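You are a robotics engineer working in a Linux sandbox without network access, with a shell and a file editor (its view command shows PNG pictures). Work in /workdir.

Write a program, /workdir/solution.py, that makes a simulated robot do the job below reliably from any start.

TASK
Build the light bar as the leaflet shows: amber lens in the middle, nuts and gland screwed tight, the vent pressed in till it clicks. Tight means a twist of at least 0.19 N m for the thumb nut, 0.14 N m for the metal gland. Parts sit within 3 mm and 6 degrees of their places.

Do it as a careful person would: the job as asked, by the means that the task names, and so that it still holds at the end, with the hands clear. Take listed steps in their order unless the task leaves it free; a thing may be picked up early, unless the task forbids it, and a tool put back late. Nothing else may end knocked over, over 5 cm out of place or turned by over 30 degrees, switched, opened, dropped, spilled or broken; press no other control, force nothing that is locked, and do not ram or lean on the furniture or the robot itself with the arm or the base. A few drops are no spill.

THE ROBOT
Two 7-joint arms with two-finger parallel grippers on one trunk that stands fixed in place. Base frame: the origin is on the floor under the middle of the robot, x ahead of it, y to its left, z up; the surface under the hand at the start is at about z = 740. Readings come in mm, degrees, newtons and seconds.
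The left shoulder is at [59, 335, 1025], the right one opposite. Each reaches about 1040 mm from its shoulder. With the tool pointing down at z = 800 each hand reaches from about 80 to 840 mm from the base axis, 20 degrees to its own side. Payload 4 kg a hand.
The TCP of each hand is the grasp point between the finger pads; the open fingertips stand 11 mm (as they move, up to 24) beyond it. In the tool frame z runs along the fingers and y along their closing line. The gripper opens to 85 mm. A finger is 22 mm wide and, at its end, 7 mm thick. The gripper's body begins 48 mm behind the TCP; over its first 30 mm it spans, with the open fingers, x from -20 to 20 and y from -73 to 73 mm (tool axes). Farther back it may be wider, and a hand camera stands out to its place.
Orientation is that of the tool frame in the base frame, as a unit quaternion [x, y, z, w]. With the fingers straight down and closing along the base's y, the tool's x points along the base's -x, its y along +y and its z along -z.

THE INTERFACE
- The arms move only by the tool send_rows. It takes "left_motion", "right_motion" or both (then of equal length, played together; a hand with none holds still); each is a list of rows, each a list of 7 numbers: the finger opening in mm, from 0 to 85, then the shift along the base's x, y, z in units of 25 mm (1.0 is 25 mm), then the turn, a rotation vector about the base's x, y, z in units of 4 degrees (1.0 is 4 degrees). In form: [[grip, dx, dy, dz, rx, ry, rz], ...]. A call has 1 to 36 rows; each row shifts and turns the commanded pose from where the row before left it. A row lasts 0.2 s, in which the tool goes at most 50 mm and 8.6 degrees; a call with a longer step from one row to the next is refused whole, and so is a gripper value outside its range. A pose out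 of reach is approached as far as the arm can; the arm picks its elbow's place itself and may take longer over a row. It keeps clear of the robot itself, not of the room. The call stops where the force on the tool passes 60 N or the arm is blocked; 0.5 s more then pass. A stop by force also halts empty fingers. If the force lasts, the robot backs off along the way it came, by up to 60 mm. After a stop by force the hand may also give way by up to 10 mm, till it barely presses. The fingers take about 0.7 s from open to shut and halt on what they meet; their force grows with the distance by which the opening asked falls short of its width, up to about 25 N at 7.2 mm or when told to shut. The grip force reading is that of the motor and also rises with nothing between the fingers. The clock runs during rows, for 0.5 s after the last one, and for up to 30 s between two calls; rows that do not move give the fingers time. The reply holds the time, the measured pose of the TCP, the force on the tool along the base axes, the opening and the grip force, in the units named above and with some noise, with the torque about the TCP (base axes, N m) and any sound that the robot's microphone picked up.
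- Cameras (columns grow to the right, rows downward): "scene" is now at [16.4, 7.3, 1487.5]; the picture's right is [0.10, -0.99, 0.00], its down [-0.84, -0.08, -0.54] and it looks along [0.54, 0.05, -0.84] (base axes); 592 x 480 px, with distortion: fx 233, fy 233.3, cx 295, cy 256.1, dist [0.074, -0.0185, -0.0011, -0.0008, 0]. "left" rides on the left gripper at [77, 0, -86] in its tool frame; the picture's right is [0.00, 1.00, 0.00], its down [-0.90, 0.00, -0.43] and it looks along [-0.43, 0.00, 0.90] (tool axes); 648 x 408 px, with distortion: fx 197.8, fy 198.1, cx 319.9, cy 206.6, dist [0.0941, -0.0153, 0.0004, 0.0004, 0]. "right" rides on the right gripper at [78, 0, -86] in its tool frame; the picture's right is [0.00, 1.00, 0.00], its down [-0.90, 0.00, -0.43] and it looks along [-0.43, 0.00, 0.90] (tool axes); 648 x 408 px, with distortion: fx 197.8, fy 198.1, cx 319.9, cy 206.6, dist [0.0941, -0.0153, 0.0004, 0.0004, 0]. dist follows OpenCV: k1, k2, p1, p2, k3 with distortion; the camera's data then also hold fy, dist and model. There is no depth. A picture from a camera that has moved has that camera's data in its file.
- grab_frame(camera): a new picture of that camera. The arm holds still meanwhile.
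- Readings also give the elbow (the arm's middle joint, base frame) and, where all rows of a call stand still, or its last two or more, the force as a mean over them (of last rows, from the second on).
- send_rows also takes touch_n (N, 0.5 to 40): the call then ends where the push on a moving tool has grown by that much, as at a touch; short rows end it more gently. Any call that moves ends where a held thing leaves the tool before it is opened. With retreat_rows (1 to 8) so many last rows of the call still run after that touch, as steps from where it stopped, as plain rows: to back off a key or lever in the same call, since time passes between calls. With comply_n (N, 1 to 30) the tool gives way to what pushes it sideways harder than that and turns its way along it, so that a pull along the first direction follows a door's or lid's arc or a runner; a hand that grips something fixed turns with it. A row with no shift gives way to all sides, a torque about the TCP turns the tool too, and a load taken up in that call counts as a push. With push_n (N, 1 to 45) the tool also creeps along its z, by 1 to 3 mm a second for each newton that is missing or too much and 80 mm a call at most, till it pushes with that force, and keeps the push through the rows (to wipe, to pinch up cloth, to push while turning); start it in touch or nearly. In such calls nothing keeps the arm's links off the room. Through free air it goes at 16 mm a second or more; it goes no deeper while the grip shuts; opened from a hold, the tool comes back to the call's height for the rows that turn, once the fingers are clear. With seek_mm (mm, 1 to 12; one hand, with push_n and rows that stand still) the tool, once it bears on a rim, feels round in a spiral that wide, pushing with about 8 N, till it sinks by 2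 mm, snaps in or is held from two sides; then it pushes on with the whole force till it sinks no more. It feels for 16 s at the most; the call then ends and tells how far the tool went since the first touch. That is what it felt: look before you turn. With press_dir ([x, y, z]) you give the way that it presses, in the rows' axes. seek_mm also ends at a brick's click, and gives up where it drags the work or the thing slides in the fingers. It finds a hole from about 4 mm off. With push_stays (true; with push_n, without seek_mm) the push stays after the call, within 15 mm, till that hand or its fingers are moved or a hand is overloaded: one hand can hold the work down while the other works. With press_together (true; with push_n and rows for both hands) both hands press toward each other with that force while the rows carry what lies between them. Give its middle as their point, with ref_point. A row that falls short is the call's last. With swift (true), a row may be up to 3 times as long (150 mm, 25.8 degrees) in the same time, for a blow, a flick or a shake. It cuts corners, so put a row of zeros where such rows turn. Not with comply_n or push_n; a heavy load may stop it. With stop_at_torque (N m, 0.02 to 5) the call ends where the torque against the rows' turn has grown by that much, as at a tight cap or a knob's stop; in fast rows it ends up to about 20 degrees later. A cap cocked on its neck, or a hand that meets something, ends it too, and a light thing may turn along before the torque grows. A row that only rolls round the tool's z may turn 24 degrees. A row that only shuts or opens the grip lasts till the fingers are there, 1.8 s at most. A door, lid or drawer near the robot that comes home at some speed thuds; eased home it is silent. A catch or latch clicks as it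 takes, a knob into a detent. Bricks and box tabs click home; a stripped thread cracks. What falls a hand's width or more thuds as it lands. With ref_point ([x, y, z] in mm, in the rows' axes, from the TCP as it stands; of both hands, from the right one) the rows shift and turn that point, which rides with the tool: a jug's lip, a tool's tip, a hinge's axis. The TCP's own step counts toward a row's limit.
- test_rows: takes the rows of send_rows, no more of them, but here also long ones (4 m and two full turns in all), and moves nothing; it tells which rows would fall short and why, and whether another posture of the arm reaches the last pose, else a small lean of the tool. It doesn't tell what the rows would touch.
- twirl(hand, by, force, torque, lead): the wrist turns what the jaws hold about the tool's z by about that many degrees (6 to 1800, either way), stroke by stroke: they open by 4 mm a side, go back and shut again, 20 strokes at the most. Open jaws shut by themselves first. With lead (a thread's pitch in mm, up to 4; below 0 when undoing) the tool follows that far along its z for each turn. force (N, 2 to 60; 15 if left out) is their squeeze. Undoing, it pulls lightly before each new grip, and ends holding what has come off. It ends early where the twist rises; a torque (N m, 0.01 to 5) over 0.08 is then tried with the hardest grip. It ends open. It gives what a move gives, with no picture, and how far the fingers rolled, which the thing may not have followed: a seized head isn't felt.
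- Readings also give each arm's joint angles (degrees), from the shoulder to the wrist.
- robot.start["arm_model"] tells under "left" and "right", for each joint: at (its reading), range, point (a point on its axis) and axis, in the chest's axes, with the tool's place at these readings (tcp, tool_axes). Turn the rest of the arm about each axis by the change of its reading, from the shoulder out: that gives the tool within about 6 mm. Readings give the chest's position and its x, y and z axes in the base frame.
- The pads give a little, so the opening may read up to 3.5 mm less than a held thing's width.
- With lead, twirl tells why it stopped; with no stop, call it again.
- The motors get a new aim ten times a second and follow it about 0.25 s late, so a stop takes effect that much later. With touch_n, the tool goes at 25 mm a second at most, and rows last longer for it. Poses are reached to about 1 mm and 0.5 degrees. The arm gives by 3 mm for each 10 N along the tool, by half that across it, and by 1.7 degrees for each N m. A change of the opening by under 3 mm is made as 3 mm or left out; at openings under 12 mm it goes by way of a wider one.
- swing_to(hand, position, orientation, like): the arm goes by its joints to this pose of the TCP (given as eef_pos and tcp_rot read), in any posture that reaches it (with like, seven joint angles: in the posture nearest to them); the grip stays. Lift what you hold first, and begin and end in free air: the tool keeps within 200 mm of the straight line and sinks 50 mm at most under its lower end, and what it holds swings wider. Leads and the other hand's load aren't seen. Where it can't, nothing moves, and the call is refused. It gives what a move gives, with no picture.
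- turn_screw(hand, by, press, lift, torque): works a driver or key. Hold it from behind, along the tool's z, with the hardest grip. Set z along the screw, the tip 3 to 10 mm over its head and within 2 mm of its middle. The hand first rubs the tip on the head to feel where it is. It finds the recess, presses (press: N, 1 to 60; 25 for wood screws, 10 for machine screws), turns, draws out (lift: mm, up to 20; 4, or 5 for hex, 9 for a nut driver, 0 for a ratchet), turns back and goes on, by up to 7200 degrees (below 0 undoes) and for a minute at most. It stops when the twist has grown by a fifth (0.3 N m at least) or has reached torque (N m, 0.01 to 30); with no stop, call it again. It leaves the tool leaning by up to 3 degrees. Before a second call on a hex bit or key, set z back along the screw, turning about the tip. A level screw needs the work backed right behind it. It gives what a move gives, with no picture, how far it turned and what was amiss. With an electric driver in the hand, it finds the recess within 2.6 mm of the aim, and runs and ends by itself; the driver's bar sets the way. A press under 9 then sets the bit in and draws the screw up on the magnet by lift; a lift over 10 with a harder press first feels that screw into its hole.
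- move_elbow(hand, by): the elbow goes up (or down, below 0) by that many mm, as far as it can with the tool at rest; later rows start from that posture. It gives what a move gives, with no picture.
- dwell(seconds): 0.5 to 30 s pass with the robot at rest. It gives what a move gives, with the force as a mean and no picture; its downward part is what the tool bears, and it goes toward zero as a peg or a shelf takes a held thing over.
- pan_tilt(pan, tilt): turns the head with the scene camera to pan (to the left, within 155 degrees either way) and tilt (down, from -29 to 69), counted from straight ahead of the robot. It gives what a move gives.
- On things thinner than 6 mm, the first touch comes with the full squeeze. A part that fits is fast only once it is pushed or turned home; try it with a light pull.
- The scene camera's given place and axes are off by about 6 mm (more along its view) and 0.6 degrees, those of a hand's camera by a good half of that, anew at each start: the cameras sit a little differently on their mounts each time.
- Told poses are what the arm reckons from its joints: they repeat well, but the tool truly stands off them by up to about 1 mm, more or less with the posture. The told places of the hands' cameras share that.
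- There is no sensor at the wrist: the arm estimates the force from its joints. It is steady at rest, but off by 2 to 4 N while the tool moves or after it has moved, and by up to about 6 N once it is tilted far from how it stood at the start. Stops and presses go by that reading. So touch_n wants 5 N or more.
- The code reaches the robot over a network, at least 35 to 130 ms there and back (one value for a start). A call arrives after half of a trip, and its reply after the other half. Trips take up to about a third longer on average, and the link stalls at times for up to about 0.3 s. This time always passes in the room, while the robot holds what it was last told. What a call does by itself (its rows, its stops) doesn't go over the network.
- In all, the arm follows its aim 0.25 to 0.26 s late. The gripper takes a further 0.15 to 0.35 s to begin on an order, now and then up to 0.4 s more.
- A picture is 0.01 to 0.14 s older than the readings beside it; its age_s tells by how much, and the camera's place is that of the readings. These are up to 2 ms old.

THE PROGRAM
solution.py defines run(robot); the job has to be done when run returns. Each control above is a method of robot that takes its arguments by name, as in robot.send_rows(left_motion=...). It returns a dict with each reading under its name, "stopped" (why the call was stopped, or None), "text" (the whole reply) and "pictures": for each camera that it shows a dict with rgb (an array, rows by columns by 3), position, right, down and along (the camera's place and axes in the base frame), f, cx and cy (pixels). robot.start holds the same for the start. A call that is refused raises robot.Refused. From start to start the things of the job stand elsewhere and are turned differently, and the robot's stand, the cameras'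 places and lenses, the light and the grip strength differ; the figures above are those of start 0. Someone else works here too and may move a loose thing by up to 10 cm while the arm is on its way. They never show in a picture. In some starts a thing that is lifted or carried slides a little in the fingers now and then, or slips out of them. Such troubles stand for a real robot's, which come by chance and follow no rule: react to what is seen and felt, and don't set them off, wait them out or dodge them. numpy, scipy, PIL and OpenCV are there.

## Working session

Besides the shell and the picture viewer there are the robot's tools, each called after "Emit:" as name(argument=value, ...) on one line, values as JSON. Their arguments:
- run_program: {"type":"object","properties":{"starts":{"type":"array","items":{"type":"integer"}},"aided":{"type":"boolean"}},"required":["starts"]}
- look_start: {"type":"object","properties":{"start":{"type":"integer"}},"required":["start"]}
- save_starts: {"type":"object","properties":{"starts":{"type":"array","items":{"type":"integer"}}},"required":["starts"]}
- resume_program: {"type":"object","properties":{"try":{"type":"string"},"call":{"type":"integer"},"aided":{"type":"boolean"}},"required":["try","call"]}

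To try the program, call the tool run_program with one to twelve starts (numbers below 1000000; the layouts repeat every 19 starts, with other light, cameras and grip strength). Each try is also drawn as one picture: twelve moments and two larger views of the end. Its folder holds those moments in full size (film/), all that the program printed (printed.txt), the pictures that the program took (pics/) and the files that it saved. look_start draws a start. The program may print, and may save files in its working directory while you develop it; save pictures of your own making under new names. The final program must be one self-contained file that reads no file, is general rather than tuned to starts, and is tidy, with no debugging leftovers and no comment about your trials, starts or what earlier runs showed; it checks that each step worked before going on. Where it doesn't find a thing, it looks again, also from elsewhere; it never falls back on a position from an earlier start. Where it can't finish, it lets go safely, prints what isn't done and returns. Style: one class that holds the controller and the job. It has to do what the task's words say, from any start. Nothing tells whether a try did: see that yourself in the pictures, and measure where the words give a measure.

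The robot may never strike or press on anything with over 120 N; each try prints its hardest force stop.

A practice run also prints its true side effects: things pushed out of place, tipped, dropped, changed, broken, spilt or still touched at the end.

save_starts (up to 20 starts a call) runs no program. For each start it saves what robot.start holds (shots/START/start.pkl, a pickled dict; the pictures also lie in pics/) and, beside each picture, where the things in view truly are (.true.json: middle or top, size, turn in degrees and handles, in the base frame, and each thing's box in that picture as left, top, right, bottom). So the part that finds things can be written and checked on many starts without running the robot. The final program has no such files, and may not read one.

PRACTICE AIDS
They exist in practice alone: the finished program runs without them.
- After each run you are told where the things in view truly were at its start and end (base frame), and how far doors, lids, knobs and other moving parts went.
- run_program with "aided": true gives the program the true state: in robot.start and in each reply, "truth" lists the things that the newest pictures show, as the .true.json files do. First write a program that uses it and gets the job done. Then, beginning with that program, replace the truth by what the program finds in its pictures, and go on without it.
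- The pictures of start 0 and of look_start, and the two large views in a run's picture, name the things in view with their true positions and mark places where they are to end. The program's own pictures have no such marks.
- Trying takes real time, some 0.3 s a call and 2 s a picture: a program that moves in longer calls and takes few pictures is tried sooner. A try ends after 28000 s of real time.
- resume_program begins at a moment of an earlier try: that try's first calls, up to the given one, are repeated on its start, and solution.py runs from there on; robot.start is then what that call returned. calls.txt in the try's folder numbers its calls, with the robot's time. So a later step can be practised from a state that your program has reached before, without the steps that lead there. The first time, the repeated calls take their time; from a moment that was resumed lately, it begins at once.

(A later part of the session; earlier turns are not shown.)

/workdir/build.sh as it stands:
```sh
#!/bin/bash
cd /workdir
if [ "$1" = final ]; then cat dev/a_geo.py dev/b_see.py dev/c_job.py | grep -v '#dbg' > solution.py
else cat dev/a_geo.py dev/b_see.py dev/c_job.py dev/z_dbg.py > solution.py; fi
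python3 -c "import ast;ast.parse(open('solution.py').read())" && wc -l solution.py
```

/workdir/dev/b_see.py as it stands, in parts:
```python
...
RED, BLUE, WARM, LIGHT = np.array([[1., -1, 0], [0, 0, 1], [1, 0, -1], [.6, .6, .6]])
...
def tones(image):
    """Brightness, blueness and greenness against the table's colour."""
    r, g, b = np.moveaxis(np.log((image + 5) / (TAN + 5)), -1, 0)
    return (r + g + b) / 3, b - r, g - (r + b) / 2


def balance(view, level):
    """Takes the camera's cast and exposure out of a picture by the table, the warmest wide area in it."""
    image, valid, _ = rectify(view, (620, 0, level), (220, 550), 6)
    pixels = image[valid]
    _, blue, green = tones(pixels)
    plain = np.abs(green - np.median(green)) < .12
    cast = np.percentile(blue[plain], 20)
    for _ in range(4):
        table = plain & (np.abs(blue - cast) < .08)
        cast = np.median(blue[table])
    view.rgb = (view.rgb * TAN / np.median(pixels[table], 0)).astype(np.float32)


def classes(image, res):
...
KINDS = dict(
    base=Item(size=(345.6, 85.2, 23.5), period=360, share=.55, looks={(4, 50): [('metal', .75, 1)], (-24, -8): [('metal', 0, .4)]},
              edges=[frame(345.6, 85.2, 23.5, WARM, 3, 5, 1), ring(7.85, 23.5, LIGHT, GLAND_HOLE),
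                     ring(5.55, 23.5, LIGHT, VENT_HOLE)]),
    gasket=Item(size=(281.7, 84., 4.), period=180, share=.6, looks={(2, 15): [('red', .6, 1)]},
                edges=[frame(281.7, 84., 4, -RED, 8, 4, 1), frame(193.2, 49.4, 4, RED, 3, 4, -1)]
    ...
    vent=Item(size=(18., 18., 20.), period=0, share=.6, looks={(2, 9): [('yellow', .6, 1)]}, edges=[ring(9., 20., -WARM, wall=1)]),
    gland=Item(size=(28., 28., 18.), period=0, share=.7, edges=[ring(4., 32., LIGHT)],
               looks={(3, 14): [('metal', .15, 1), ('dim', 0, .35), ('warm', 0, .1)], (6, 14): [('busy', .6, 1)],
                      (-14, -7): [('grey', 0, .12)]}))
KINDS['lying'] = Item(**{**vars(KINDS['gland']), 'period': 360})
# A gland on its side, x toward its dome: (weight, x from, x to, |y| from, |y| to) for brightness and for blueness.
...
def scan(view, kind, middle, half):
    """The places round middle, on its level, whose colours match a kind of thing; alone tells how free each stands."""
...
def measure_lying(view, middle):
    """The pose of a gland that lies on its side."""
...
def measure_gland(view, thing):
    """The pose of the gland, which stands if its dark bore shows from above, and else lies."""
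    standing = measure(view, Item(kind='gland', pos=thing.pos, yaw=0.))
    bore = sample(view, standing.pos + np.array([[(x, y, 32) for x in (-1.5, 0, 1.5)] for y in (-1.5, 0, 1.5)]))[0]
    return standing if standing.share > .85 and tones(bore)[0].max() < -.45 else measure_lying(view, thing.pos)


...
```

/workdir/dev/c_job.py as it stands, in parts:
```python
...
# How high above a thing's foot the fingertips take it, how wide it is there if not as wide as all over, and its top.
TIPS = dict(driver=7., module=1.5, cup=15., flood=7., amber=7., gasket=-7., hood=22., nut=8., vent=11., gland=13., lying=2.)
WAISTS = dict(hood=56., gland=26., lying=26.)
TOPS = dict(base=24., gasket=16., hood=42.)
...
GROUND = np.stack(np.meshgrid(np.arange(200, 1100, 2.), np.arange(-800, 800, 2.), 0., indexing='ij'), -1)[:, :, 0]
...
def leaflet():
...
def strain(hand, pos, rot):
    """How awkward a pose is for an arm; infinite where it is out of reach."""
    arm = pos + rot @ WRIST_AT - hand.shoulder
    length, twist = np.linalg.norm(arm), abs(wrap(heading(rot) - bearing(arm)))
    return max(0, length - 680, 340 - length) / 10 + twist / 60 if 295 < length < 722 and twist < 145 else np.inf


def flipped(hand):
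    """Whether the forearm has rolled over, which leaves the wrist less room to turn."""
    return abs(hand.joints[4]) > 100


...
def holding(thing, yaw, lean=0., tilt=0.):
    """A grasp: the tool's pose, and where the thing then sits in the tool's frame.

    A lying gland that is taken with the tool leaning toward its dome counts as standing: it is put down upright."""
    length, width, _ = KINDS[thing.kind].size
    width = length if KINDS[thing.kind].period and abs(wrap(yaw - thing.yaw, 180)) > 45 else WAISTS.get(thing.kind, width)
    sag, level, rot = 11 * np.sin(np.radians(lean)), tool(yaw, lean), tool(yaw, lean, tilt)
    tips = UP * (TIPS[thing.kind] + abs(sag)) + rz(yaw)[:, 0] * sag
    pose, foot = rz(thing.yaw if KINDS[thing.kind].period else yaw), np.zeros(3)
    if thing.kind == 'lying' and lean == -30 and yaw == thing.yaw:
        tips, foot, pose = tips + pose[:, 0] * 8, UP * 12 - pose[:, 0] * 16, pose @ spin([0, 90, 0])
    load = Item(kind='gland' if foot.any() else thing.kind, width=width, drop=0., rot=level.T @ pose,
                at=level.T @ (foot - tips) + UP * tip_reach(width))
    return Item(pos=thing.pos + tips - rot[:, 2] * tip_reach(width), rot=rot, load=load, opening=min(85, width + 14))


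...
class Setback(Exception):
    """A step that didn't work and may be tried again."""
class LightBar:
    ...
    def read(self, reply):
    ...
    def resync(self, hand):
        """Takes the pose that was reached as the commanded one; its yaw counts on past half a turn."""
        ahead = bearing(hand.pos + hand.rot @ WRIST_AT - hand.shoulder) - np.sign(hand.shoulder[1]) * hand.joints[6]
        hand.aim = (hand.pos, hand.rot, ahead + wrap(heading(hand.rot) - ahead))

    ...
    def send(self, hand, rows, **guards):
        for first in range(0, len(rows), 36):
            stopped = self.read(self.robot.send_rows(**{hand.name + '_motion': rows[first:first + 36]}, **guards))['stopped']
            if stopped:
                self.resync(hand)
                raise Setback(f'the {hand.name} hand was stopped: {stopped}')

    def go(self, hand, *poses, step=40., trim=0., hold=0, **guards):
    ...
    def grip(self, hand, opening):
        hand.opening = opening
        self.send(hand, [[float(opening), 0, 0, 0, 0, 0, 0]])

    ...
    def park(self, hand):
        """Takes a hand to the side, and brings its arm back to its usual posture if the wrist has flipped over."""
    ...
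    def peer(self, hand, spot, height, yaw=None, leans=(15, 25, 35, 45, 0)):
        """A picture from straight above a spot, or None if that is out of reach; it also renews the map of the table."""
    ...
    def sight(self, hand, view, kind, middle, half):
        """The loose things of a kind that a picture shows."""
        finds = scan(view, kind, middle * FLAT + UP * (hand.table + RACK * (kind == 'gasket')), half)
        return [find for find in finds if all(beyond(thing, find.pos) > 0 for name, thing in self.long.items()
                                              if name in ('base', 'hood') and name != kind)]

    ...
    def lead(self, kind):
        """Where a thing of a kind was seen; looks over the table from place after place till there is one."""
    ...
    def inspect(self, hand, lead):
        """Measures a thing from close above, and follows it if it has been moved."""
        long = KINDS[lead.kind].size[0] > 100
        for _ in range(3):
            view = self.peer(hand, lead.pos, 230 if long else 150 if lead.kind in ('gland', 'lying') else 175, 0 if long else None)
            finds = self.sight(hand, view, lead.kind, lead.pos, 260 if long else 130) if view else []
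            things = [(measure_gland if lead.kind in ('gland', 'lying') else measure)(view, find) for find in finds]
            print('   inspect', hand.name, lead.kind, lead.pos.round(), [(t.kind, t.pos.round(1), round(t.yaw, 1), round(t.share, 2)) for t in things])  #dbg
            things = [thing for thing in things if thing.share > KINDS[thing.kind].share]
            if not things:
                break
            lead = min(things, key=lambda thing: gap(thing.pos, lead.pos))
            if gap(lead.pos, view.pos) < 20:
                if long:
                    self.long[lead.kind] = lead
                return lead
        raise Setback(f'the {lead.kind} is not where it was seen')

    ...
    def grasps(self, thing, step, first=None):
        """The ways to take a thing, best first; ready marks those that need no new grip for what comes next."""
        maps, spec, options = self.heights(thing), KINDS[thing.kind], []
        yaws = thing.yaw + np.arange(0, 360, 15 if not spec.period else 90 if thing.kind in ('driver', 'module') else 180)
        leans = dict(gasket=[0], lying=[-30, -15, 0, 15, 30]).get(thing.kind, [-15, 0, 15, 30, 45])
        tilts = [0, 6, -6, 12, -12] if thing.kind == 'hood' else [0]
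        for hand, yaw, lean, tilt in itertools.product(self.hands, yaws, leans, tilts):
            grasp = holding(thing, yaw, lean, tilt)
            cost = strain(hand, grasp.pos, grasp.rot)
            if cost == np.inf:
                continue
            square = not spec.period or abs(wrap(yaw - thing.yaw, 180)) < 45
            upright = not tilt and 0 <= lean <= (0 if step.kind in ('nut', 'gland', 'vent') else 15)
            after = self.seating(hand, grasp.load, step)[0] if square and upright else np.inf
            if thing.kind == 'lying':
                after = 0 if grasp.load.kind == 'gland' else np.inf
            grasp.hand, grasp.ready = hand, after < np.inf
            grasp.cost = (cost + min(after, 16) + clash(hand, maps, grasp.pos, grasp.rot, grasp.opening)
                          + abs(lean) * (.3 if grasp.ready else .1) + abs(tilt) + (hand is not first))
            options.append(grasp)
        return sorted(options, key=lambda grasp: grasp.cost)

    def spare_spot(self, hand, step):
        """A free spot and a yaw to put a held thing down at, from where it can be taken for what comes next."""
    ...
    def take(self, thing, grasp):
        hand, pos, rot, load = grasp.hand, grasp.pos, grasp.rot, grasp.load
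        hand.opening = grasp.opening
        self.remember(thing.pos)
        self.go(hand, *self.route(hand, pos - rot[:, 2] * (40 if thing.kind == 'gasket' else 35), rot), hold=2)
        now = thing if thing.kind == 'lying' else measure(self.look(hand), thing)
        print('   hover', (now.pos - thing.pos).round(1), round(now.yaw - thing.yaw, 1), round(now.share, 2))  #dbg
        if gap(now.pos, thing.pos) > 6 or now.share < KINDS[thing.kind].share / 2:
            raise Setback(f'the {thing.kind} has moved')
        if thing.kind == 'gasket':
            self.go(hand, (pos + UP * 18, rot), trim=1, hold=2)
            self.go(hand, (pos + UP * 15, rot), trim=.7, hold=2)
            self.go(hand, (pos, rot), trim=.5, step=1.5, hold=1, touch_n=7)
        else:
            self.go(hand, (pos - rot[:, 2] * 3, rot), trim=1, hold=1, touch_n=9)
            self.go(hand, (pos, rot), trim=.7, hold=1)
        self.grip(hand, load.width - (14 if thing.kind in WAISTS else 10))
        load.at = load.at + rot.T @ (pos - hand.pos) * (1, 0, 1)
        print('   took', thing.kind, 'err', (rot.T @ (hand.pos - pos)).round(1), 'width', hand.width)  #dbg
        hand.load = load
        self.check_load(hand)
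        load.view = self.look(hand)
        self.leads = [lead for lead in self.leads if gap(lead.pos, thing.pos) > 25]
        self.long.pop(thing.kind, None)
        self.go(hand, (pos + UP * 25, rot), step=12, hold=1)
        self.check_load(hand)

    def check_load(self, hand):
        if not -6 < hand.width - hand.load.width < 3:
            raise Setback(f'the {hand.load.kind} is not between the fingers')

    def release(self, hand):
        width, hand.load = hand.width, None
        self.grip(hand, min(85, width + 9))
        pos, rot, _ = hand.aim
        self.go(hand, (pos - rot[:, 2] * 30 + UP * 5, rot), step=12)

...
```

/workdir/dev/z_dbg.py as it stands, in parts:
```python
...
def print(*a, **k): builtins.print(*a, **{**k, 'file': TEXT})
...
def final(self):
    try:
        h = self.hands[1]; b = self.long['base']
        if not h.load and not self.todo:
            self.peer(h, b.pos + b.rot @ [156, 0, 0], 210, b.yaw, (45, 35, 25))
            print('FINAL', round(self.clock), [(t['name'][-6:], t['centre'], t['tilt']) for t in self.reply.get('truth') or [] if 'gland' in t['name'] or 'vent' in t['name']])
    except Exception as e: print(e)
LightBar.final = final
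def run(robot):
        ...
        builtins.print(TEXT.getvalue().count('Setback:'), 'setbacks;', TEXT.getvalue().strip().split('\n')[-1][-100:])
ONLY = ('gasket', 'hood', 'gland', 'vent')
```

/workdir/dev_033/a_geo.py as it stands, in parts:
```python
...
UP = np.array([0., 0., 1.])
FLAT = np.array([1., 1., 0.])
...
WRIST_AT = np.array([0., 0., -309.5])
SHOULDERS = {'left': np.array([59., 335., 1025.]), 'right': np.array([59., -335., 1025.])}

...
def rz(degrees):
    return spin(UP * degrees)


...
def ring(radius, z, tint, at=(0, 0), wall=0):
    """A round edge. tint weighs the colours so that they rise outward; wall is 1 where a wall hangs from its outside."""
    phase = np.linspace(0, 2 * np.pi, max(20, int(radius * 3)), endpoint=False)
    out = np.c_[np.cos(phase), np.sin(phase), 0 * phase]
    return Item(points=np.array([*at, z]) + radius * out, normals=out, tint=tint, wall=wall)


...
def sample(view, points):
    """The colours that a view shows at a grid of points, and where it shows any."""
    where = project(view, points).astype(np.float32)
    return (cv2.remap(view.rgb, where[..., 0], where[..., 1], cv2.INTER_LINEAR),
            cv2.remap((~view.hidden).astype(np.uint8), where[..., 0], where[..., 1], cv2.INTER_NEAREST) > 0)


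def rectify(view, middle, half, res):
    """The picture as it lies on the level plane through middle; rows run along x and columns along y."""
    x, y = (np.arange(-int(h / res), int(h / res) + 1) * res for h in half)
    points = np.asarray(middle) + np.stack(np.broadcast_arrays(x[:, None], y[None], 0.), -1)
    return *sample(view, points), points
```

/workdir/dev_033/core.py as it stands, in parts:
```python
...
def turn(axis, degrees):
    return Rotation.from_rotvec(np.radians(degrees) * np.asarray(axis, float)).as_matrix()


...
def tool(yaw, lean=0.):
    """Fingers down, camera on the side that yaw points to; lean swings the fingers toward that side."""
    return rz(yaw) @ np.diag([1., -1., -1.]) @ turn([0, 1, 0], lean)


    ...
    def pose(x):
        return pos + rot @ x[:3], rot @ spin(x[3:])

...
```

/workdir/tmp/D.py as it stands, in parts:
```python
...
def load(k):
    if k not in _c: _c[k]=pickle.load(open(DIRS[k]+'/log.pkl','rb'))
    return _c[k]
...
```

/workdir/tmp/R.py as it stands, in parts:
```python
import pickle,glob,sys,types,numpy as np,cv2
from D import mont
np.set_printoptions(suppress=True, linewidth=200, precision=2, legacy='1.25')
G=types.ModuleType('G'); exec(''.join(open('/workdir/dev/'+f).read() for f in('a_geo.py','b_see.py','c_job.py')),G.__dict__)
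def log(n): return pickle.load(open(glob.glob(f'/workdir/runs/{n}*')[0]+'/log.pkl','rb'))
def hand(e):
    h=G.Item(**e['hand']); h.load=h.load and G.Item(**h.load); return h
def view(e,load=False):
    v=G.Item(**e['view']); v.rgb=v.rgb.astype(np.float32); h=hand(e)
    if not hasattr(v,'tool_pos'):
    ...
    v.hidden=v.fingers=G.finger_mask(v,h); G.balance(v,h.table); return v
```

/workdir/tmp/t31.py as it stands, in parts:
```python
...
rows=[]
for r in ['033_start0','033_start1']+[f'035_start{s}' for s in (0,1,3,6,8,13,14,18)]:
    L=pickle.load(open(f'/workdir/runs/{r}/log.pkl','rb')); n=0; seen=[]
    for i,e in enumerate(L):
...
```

View /workdir/tmp/a.png

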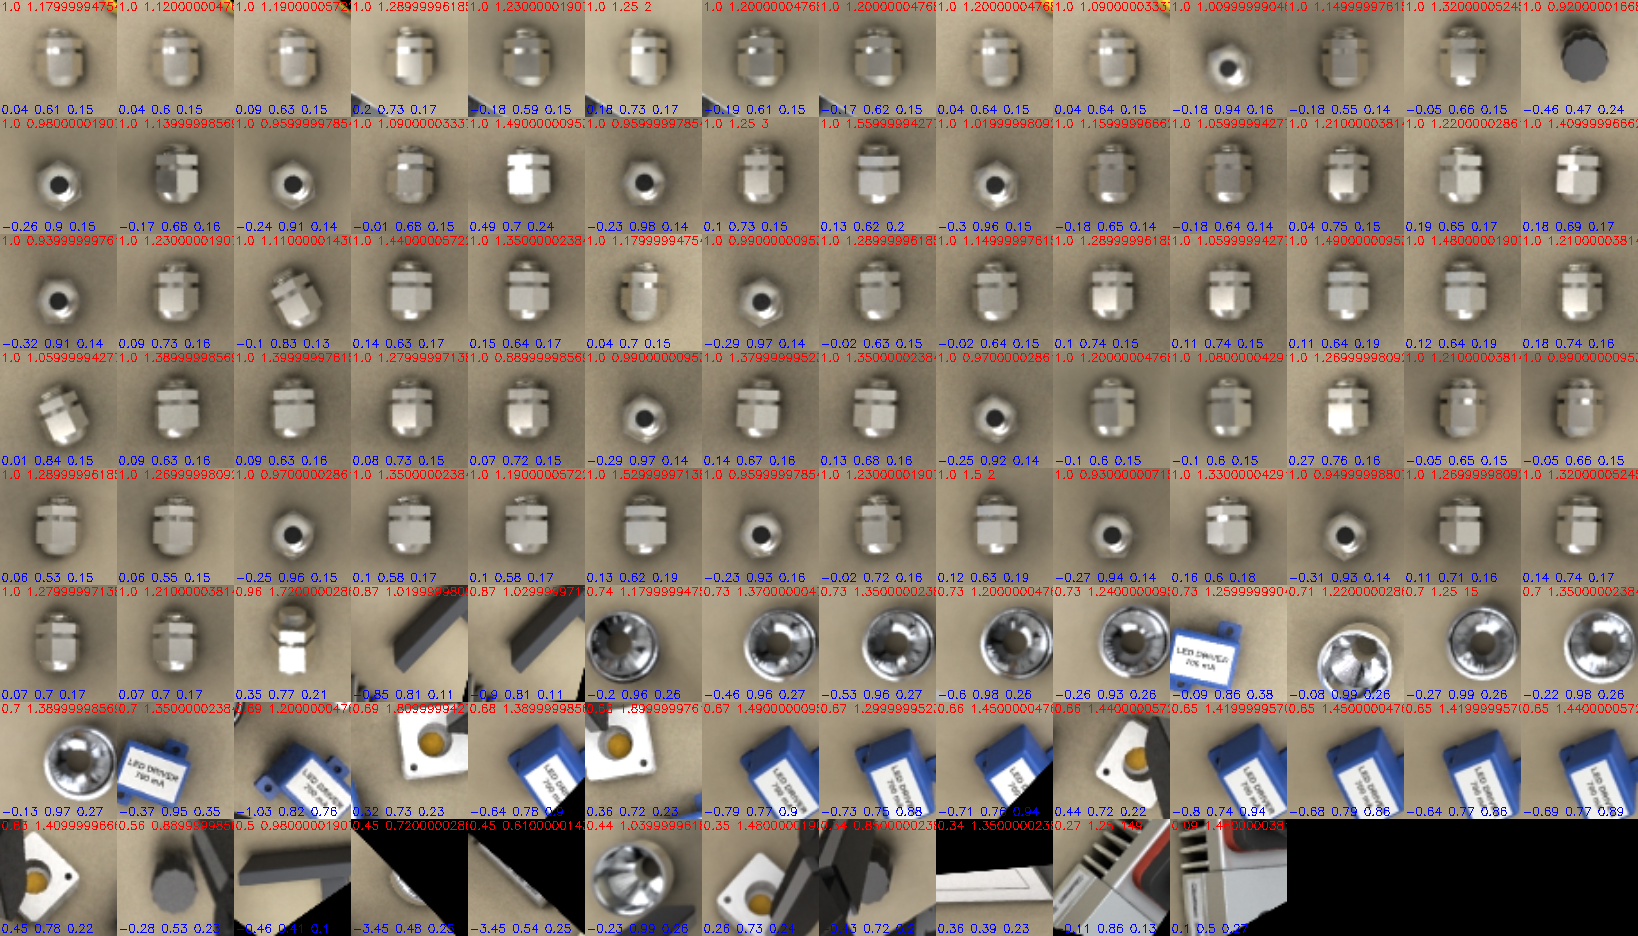

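```bash
cd /workdir && python3 - <<'E'
def sub(a,b,n=1):
    global s
    assert s.count(a)==n,(a,s.count(a)); s=s.replace(a,b)
p='dev/b_see.py'; s=open(p).read()
sub("ring(4., 32., LIGHT)","ring(4.35, 32., LIGHT)")
sub('''    return standing if standing.share > .85 and tones(bore)[0].max() < -.45 else measure_lying(view, thing.pos)
''','''    if standing.share > .7 and tones(bore)[0].max() < -.5:
        gland = standing
    else:
        gland = measure_lying(view, measure_lying(view, thing.pos).pos)
    x, y = np.mgrid[-32:33, -32:33]
    image, valid = sample(view, gland.pos + np.stack([x, y, 14 + 0 * x], -1) @ rz(gland.yaw).T)
    radius = np.hypot(np.maximum(abs(x) - 4, 0), y)
    alone = (classes(image, 1.)['table'] & valid)[(radius > 19) & (radius < 27)].mean() > .8
    gland.share *= alone and np.percentile(tones(image)[0][radius < 10], 75) > -.35
    return gland
''')
sub('''    image, valid, _ = rectify(view, (620, 0, level), (220, 550), 6)
    pixels = image[valid]
''','''    image, valid, _ = rectify(view, (620, 0, level), (220, 620), 6)
    pixels = image[valid]
    if len(pixels) < 100:
        return
''')
sub('''    plain = np.abs(green - np.median(green)) < .12
    cast = np.percentile(blue[plain], 20)
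    for _ in range(4):
        table = plain & (np.abs(blue - cast) < .08)
        cast = np.median(blue[table])
''','''    plain = np.abs(green - np.percentile(green, 50, method='nearest')) < .12
    cast = np.percentile(blue[plain], 20, method='nearest')
    for _ in range(4):
        table = plain & (np.abs(blue - cast) < .08)
        cast = np.percentile(blue[table], 50, method='nearest')
''')
open(p,'w').write(s)

p='dev/c_job.py'; s=open(p).read()
sub('''    return max(0, length - 680, 340 - length) / 10 + twist / 60 if 295 < length < 722 and twist < 145 else np.inf
''','''    if not 295 < length < 722 or twist > 145:
        return np.inf
    pitch = np.arccos((length ** 2 + FOREARM ** 2 - UPPER_ARM ** 2) / (2 * FOREARM * length)) - np.arcsin(arm[2] / length)
    bend = -rot[:, 2] @ (arm * FLAT / np.linalg.norm(arm[:2]) * np.sin(pitch) + UP * np.cos(pitch))
    return max(0, length - 680, 340 - length) / 10 + twist / 60 + 10 * max(0, .35 - bend) if bend > .1 else np.inf
''')
sub('''    """Whether the forearm has rolled over, which leaves the wrist less room to turn."""
    return abs(hand.joints[4]) > 100
''','''    """Whether the shoulder or the forearm has rolled over, which leaves the arm less room to turn."""
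    return hand.joints[1] < -25 or abs(hand.joints[4]) > 100
''')
sub('''        hand.load = load
        self.check_load(hand)
        load.view''','''        if not -6 < hand.width - load.width < 3:
            self.release(hand)
            raise Setback(f'the {thing.kind} is not between the fingers')
        hand.load = load
        load.view''')
sub('''        if not -6 < hand.width - hand.load.width < 3:
            raise Setback(f'the {hand.load.kind} is not between the fingers')
''','''        if hand.width < hand.load.width - 6:
            raise Setback(f'the {hand.load.kind} has slipped out')
''')
sub("        self.grip(hand, min(85, width + 9))\n","        self.grip(hand, min(85, width + 9))\n")
open(p,'w').write(s)
p='dev/a_geo.py'; s=open(p).read()
sub("SHOULDERS =","UPPER_ARM, FOREARM = 421., 315.\nSHOULDERS =")
open(p,'w').write(s)
E
cat > tmp/t32.py <<'E'
import sys,re,time; sys.path.insert(0,'/workdir/tmp')
from R import *
ims=[]
for r in ['033_start0','033_start1']+[f'035_start{s}' for s in (0,1,3,6,8,13,14,18)]:
    L=pickle.load(open(f'/workdir/runs/{r}/log.pkl','rb')); n=0; seen=[]
    for i,e in enumerate(L):
        if e['tag']=='final': print(r,[t['name'] for t in e['truth']])
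        if e['kind']=='gland' and e['tag']=='inspect' and n<14:
            if any(np.linalg.norm(e['hand']['pos']-p)<4 for p in seen): continue
            seen.append(e['hand']['pos']); n+=1
            v=view(e); mid=v.pos*G.FLAT+G.UP*e['hand']['table']
            for f in G.scan(v,'gland',mid,130):
                m=G.measure_gland(v,f)
                if m.share>.7:
                    x,y=np.mgrid[-26:27,-26:27]*1.
                    im,ok=G.sample(v,m.pos+np.stack([x,y,(18 if m.kind=='lying' else 32)+0*x],-1)@G.rz(m.yaw).T)
                    im=np.ascontiguousarray(cv2.resize(np.clip(im,0,255).astype(np.uint8),(90,90))[...,::-1]); cv2.putText(im,f'{m.kind} {m.share:.1f}',(1,10),0,.38,(0,0,255),1); ims.append(im)
print(len(ims))
while len(ims)%15: ims.append(0*ims[0])
cv2.imwrite('/workdir/tmp/a.png',np.vstack([np.hstack(ims[j:j+15]) for j in range(0,len(ims),15)]))
E
python3 tmp/t32.py; python3 -c "import numpy; print(numpy.__version__)"; sed -n '/STEP gland/,$p' runs/035_start8/dev.txt | grep -v "^   no:" | sed 's/array//g' | tr -s ' ' | cut -c1-190 | grep -B7 "thud" | head -24
```

```text
035_start0 ['finned lamp base', 'potted driver', 'led module', 'reflector cup', 'flood lens', 'led module', 'reflector cup', 'amber lens', 'led module', 'reflector cup', 'flood lens', 'lamp gasket', 'lamp hood', 'thumb nut', 'thumb nut', 'thumb nut']
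73
2.3.5
 took lying err [ 0. 0. -0.5] width 23.2
 [49 take:held] [50 set_aside] aside [ 680. -416. 740.] 0.0 0
 set down at [ 0.2 -0.2 -1.5]
 [51 inspect] inspect right gland [ 680. -416. 740.] [('lying', ([ 684.8, -420.7, 740.2]), 108.0, 1.02)]
 grasp right 108 z [ 0.15 -0.48 -0.87] True 10.7
 hover [0. 0. 0.] 0.0 1.02
 took lying err [0.1 0.5 0.4] width 23.5
 [52 take:held] heard: thud
--
 took lying err [ 0.4 0.5 -0.8] width 23.2
 [103 take:held] [104 set_aside] aside [ 608. -536. 740.] 120.0 -60
 set down at [ 0.3 -0.1 -0.2]
 [105 inspect] inspect right lying [ 608. -536. 740.] [('lying', ([ 607.8, -536.3, 740.2]), 120.0, 1.32)]
 grasp right 120 z [ 0.25 -0.43 -0.87] True 11.1
 hover [0. 0. 0.] 0.0 1.32
 took lying err [-0.1 0.4 -0.5] width 23.2
 [106 take:held] heard: thud
```

View /workdir/tmp/a.png

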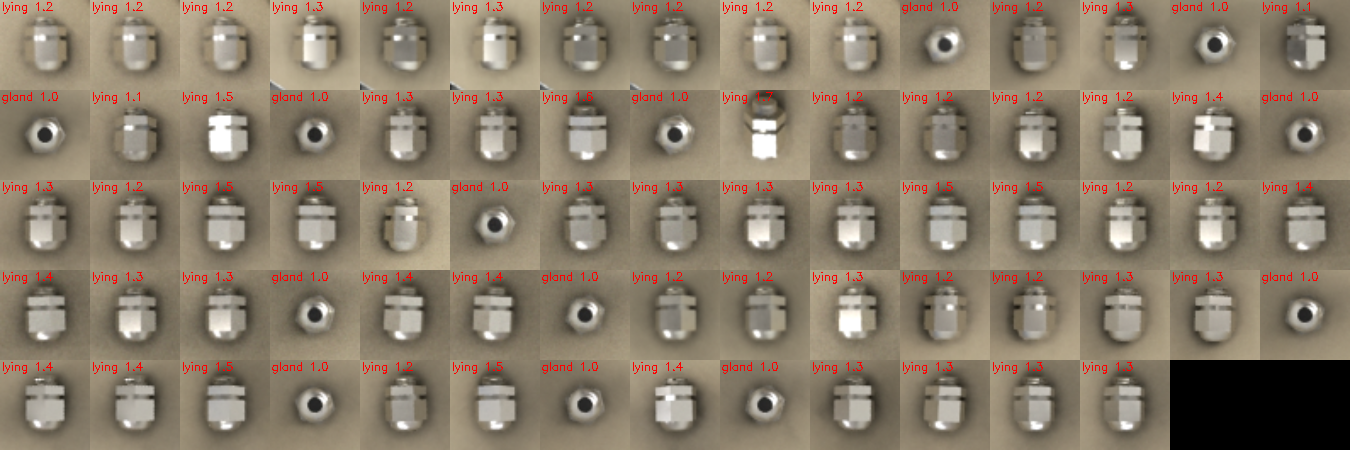

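```bash
cd /workdir && python3 - <<'E'
def sub(a,b,n=1):
    global s
    assert s.count(a)==n,(a,s.count(a)); s=s.replace(a,b)
p='dev/c_job.py'; s=open(p).read()
sub("tips + pose[:, 0] * 8,","tips + pose[:, 0] * 3,")
sub("lying=2.)","lying=1.5)")
sub('''            if stopped:
                self.resync(hand)
''','''            if stopped:
                print('   stop at', hand.pos, round(self.clock), hand.width)  #dbg
                self.resync(hand)
''')
open(p,'w').write(s)
p='dev/z_dbg.py'; s=open(p).read()
sub("ONLY = ('gasket', 'hood', 'gland', 'vent')","ONLY = ()")
sub("""            self.peer(h, b.pos + b.rot @ [156""","""            self.robot.pan_tilt(pan=150, tilt=-20); self.robot.grab_frame(camera='scene'); self.park(self.hands[0]); self.robot.grab_frame(camera='left')
            self.peer(h, b.pos + b.rot @ [156""")
sub("""    except Exception as e: print(e)
LightBar.final""","""            self.robot.pan_tilt(pan=-25, tilt=57)
    except Exception as e: print(e)
LightBar.final""")
open(p,'w').write(s)
E
./build.sh; cat > tmp/t33.py <<'E'
# offline planning check: is there a ready grasp / a set-down for the gland with the new strain?
import sys,time; sys.path.insert(0,'/workdir/tmp')
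from R import *
class Rb:
    class Refused(Exception): pass
job=G.LightBar.__new__(G.LightBar); job.robot=Rb()
job.hands=[G.Item(name=n,shoulder=a,table=740.,load=None,pos=np.array([500,np.sign(a[1])*250,800.]),aim=(np.array([500,np.sign(a[1])*250,800.]),G.tool(0),0)) for n,a in G.SHOULDERS.items()]
job.ground=np.where((G.GROUND[...,0]>310)&(G.GROUND[...,0]<900)&(abs(G.GROUND[...,1])<680),1,-1).astype(np.int8)
job.long={'base':G.Item(kind='base',pos=np.array([600,-30,740.]),yaw=-90,rot=G.rz(-90))}
job.can_go=lambda *a:True
step=G.leaflet()[-2]
for x,y in ((340,-260),(450,-250),(600,-400),(800,-300),(880,-230)):
  for yaw in range(0,360,60):
    g=job.grasps(G.Item(kind='lying',pos=np.array([x,y,740.]),yaw=yaw*1.),step,job.hands[1])[0]
    g.hand.load=g.load; t=time.time(); sp,yw=job.spare_spot(g.hand,step); g.hand.load=None
    print(x,y,yaw,g.hand.name,g.ready,round(g.cost,1),sp[:2],yw,round(time.time()-t,1),end=' | ')
  print()
E
python3 tmp/t33.py
```

```text
1096 solution.py
340 -260 0 right True 9.2 [ 488. -248.] 300.0 1.3 | 340 -260 60 right True 21.0 [ 488. -248.] 300.0 1.3 | 340 -260 120 left False 28.1 [464. 160.] 150.0 1.3 | 340 -260 180 left True 11.7 [464. 160.] 60.0 1.3 | 340 -260 240 left False 28.9 [416. 184.] 330.0 1.4 | 340 -260 300 right True 21.3 [ 488. -248.] 300.0 1.3 | 
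450 -250 0 right True 9.1 [ 488. -248.] 300.0 1.0 | 450 -250 60 right True 9.6 [ 488. -248.] 300.0 0.9 | 450 -250 120 right True 10.7 [ 488. -248.] 300.0 0.9 | 450 -250 180 left True 11.9 [464. 160.] 60.0 0.9 | 450 -250 240 right False 16.8 [ 488. -248.] 180.0 1.4 | 450 -250 300 right True 9.9 [ 488. -248.] 300.0 1.4 | 
600 -400 0 right True 11.9 [ 488. -248.] 300.0 2.0 | 600 -400 60 right True 9.9 [ 488. -248.] 300.0 2.1 | 600 -400 120 right True 11.6 [ 488. -248.] 300.0 1.2 | 600 -400 180 right False 16.1 [ 488. -248.] 180.0 1.3 | 600 -400 240 right True 10.6 [ 488. -248.] 300.0 1.4 | 600 -400 300 right True 9.7 [ 488. -248.] 300.0 1.4 | 
800 -300 0 right False 17.6 [ 608. -296.] 0.0 1.6 | 800 -300 60 right False 20.2 [ 488. -248.] 300.0 1.4 | 800 -300 120 right True 11.0 [ 488. -248.] 300.0 1.3 | 800 -300 180 right False 17.6 [ 536. -272.] 240.0 1.8 | 800 -300 240 right True 10.8 [ 488. -248.] 300.0 1.4 | 800 -300 300 right False 20.6 [ 488. -248.] 300.0 1.4 | 
880 -230 0 right False 22.2 [ 488. -248.] 300.0 1.3 | Traceback (most recent call last):
  File "/workdir/tmp/t33.py", line 14, in <module>
    g=job.grasps(G.Item(kind='lying',pos=np.array([x,y,740.]),yaw=yaw*1.),step,job.hands[1])[0]
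      ~~~~~~~~~~~~~~~~~~~~~~~~~~~~~~~~~~~~~~~~~~~~~~~~~~~~~~~~~~~~~~~~~~~~~~~~~~~~~~~~~~~~~~^^^
IndexError: list index out of range
```

```bash
cd /workdir && python3 - <<'E'
def sub(a,b,n=1):
    global s
    assert s.count(a)==n,(a,s.count(a)); s=s.replace(a,b)
p='dev/c_job.py'; s=open(p).read()
sub("90 if thing.kind in ('driver', 'module') else 180)","180 if thing.kind in TOPS else 90)")
sub("lying=[-30, -15, 0, 15, 30])","lying=[-30, -15, 0, 15, 30, 45])")
sub('''        long = KINDS[lead.kind].size[0] > 100
        for _ in range(3):
            view = self.peer(hand, lead.pos, 230 if long else 150 if lead.kind in ('gland', 'lying') else 175, 0 if long else None)
            finds = self.sight(hand, view, lead.kind, lead.pos, 260 if long else 130) if view else []
            things = [(measure_gland if lead.kind in ('gland', 'lying') else measure)(view, find) for find in finds]
''','''        kind = 'gland' if lead.kind == 'lying' else lead.kind
        long = KINDS[kind].size[0] > 100
        for _ in range(3):
            view = self.peer(hand, lead.pos, 230 if long else 150 if kind == 'gland' else 175, 0 if long else None)
            finds = self.sight(hand, view, kind, lead.pos, 260 if long else 130) if view else []
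            things = [(measure_gland if kind == 'gland' else measure)(view, find) for find in finds]
''')
sub("""                    self.long[lead.kind] = lead
                return lead
        raise Setback(f'the {lead.kind} is not where it was seen')""","""                    self.long[kind] = lead
                return lead
        raise Setback(f'the {kind} is not where it was seen')""")
open(p,'w').write(s)
p='dev/b_see.py'; s=open(p).read()
sub("KINDS['lying'] = Item(**{**vars(KINDS['gland']), 'period': 360})","KINDS['lying'] = Item(size=(32., 28., 18.), period=360, share=.7)")
open(p,'w').write(s)
E
./build.sh; python3 tmp/t33.py | tail -2
```

```text
1097 solution.py
800 -300 0 right False 17.6 [ 608. -296.] 0.0 2.0 | 800 -300 60 right False 18.1 [ 632. -296.] 90.0 1.7 | 800 -300 120 right True 11.0 [ 488. -248.] 300.0 1.6 | 800 -300 180 right False 17.6 [ 488. -248.] 120.0 2.8 | 800 -300 240 right True 10.8 [ 488. -248.] 300.0 1.7 | 800 -300 300 right False 18.0 [ 632. -296.] 270.0 1.4 | 
880 -230 0 right False 22.2 [ 488. -248.] 300.0 1.4 | 880 -230 60 right False 83.9 [ 488. -248.] 30.0 1.4 | 880 -230 120 right False 81.2 [ 488. -248.] 30.0 1.4 | 880 -230 180 right False 22.2 [ 488. -248.] 120.0 1.4 | 880 -230 240 right False 83.9 [ 488. -248.] 0.0 1.5 | 880 -230 300 right False 81.2 [ 488. -248.] 0.0 1.4 | 
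```

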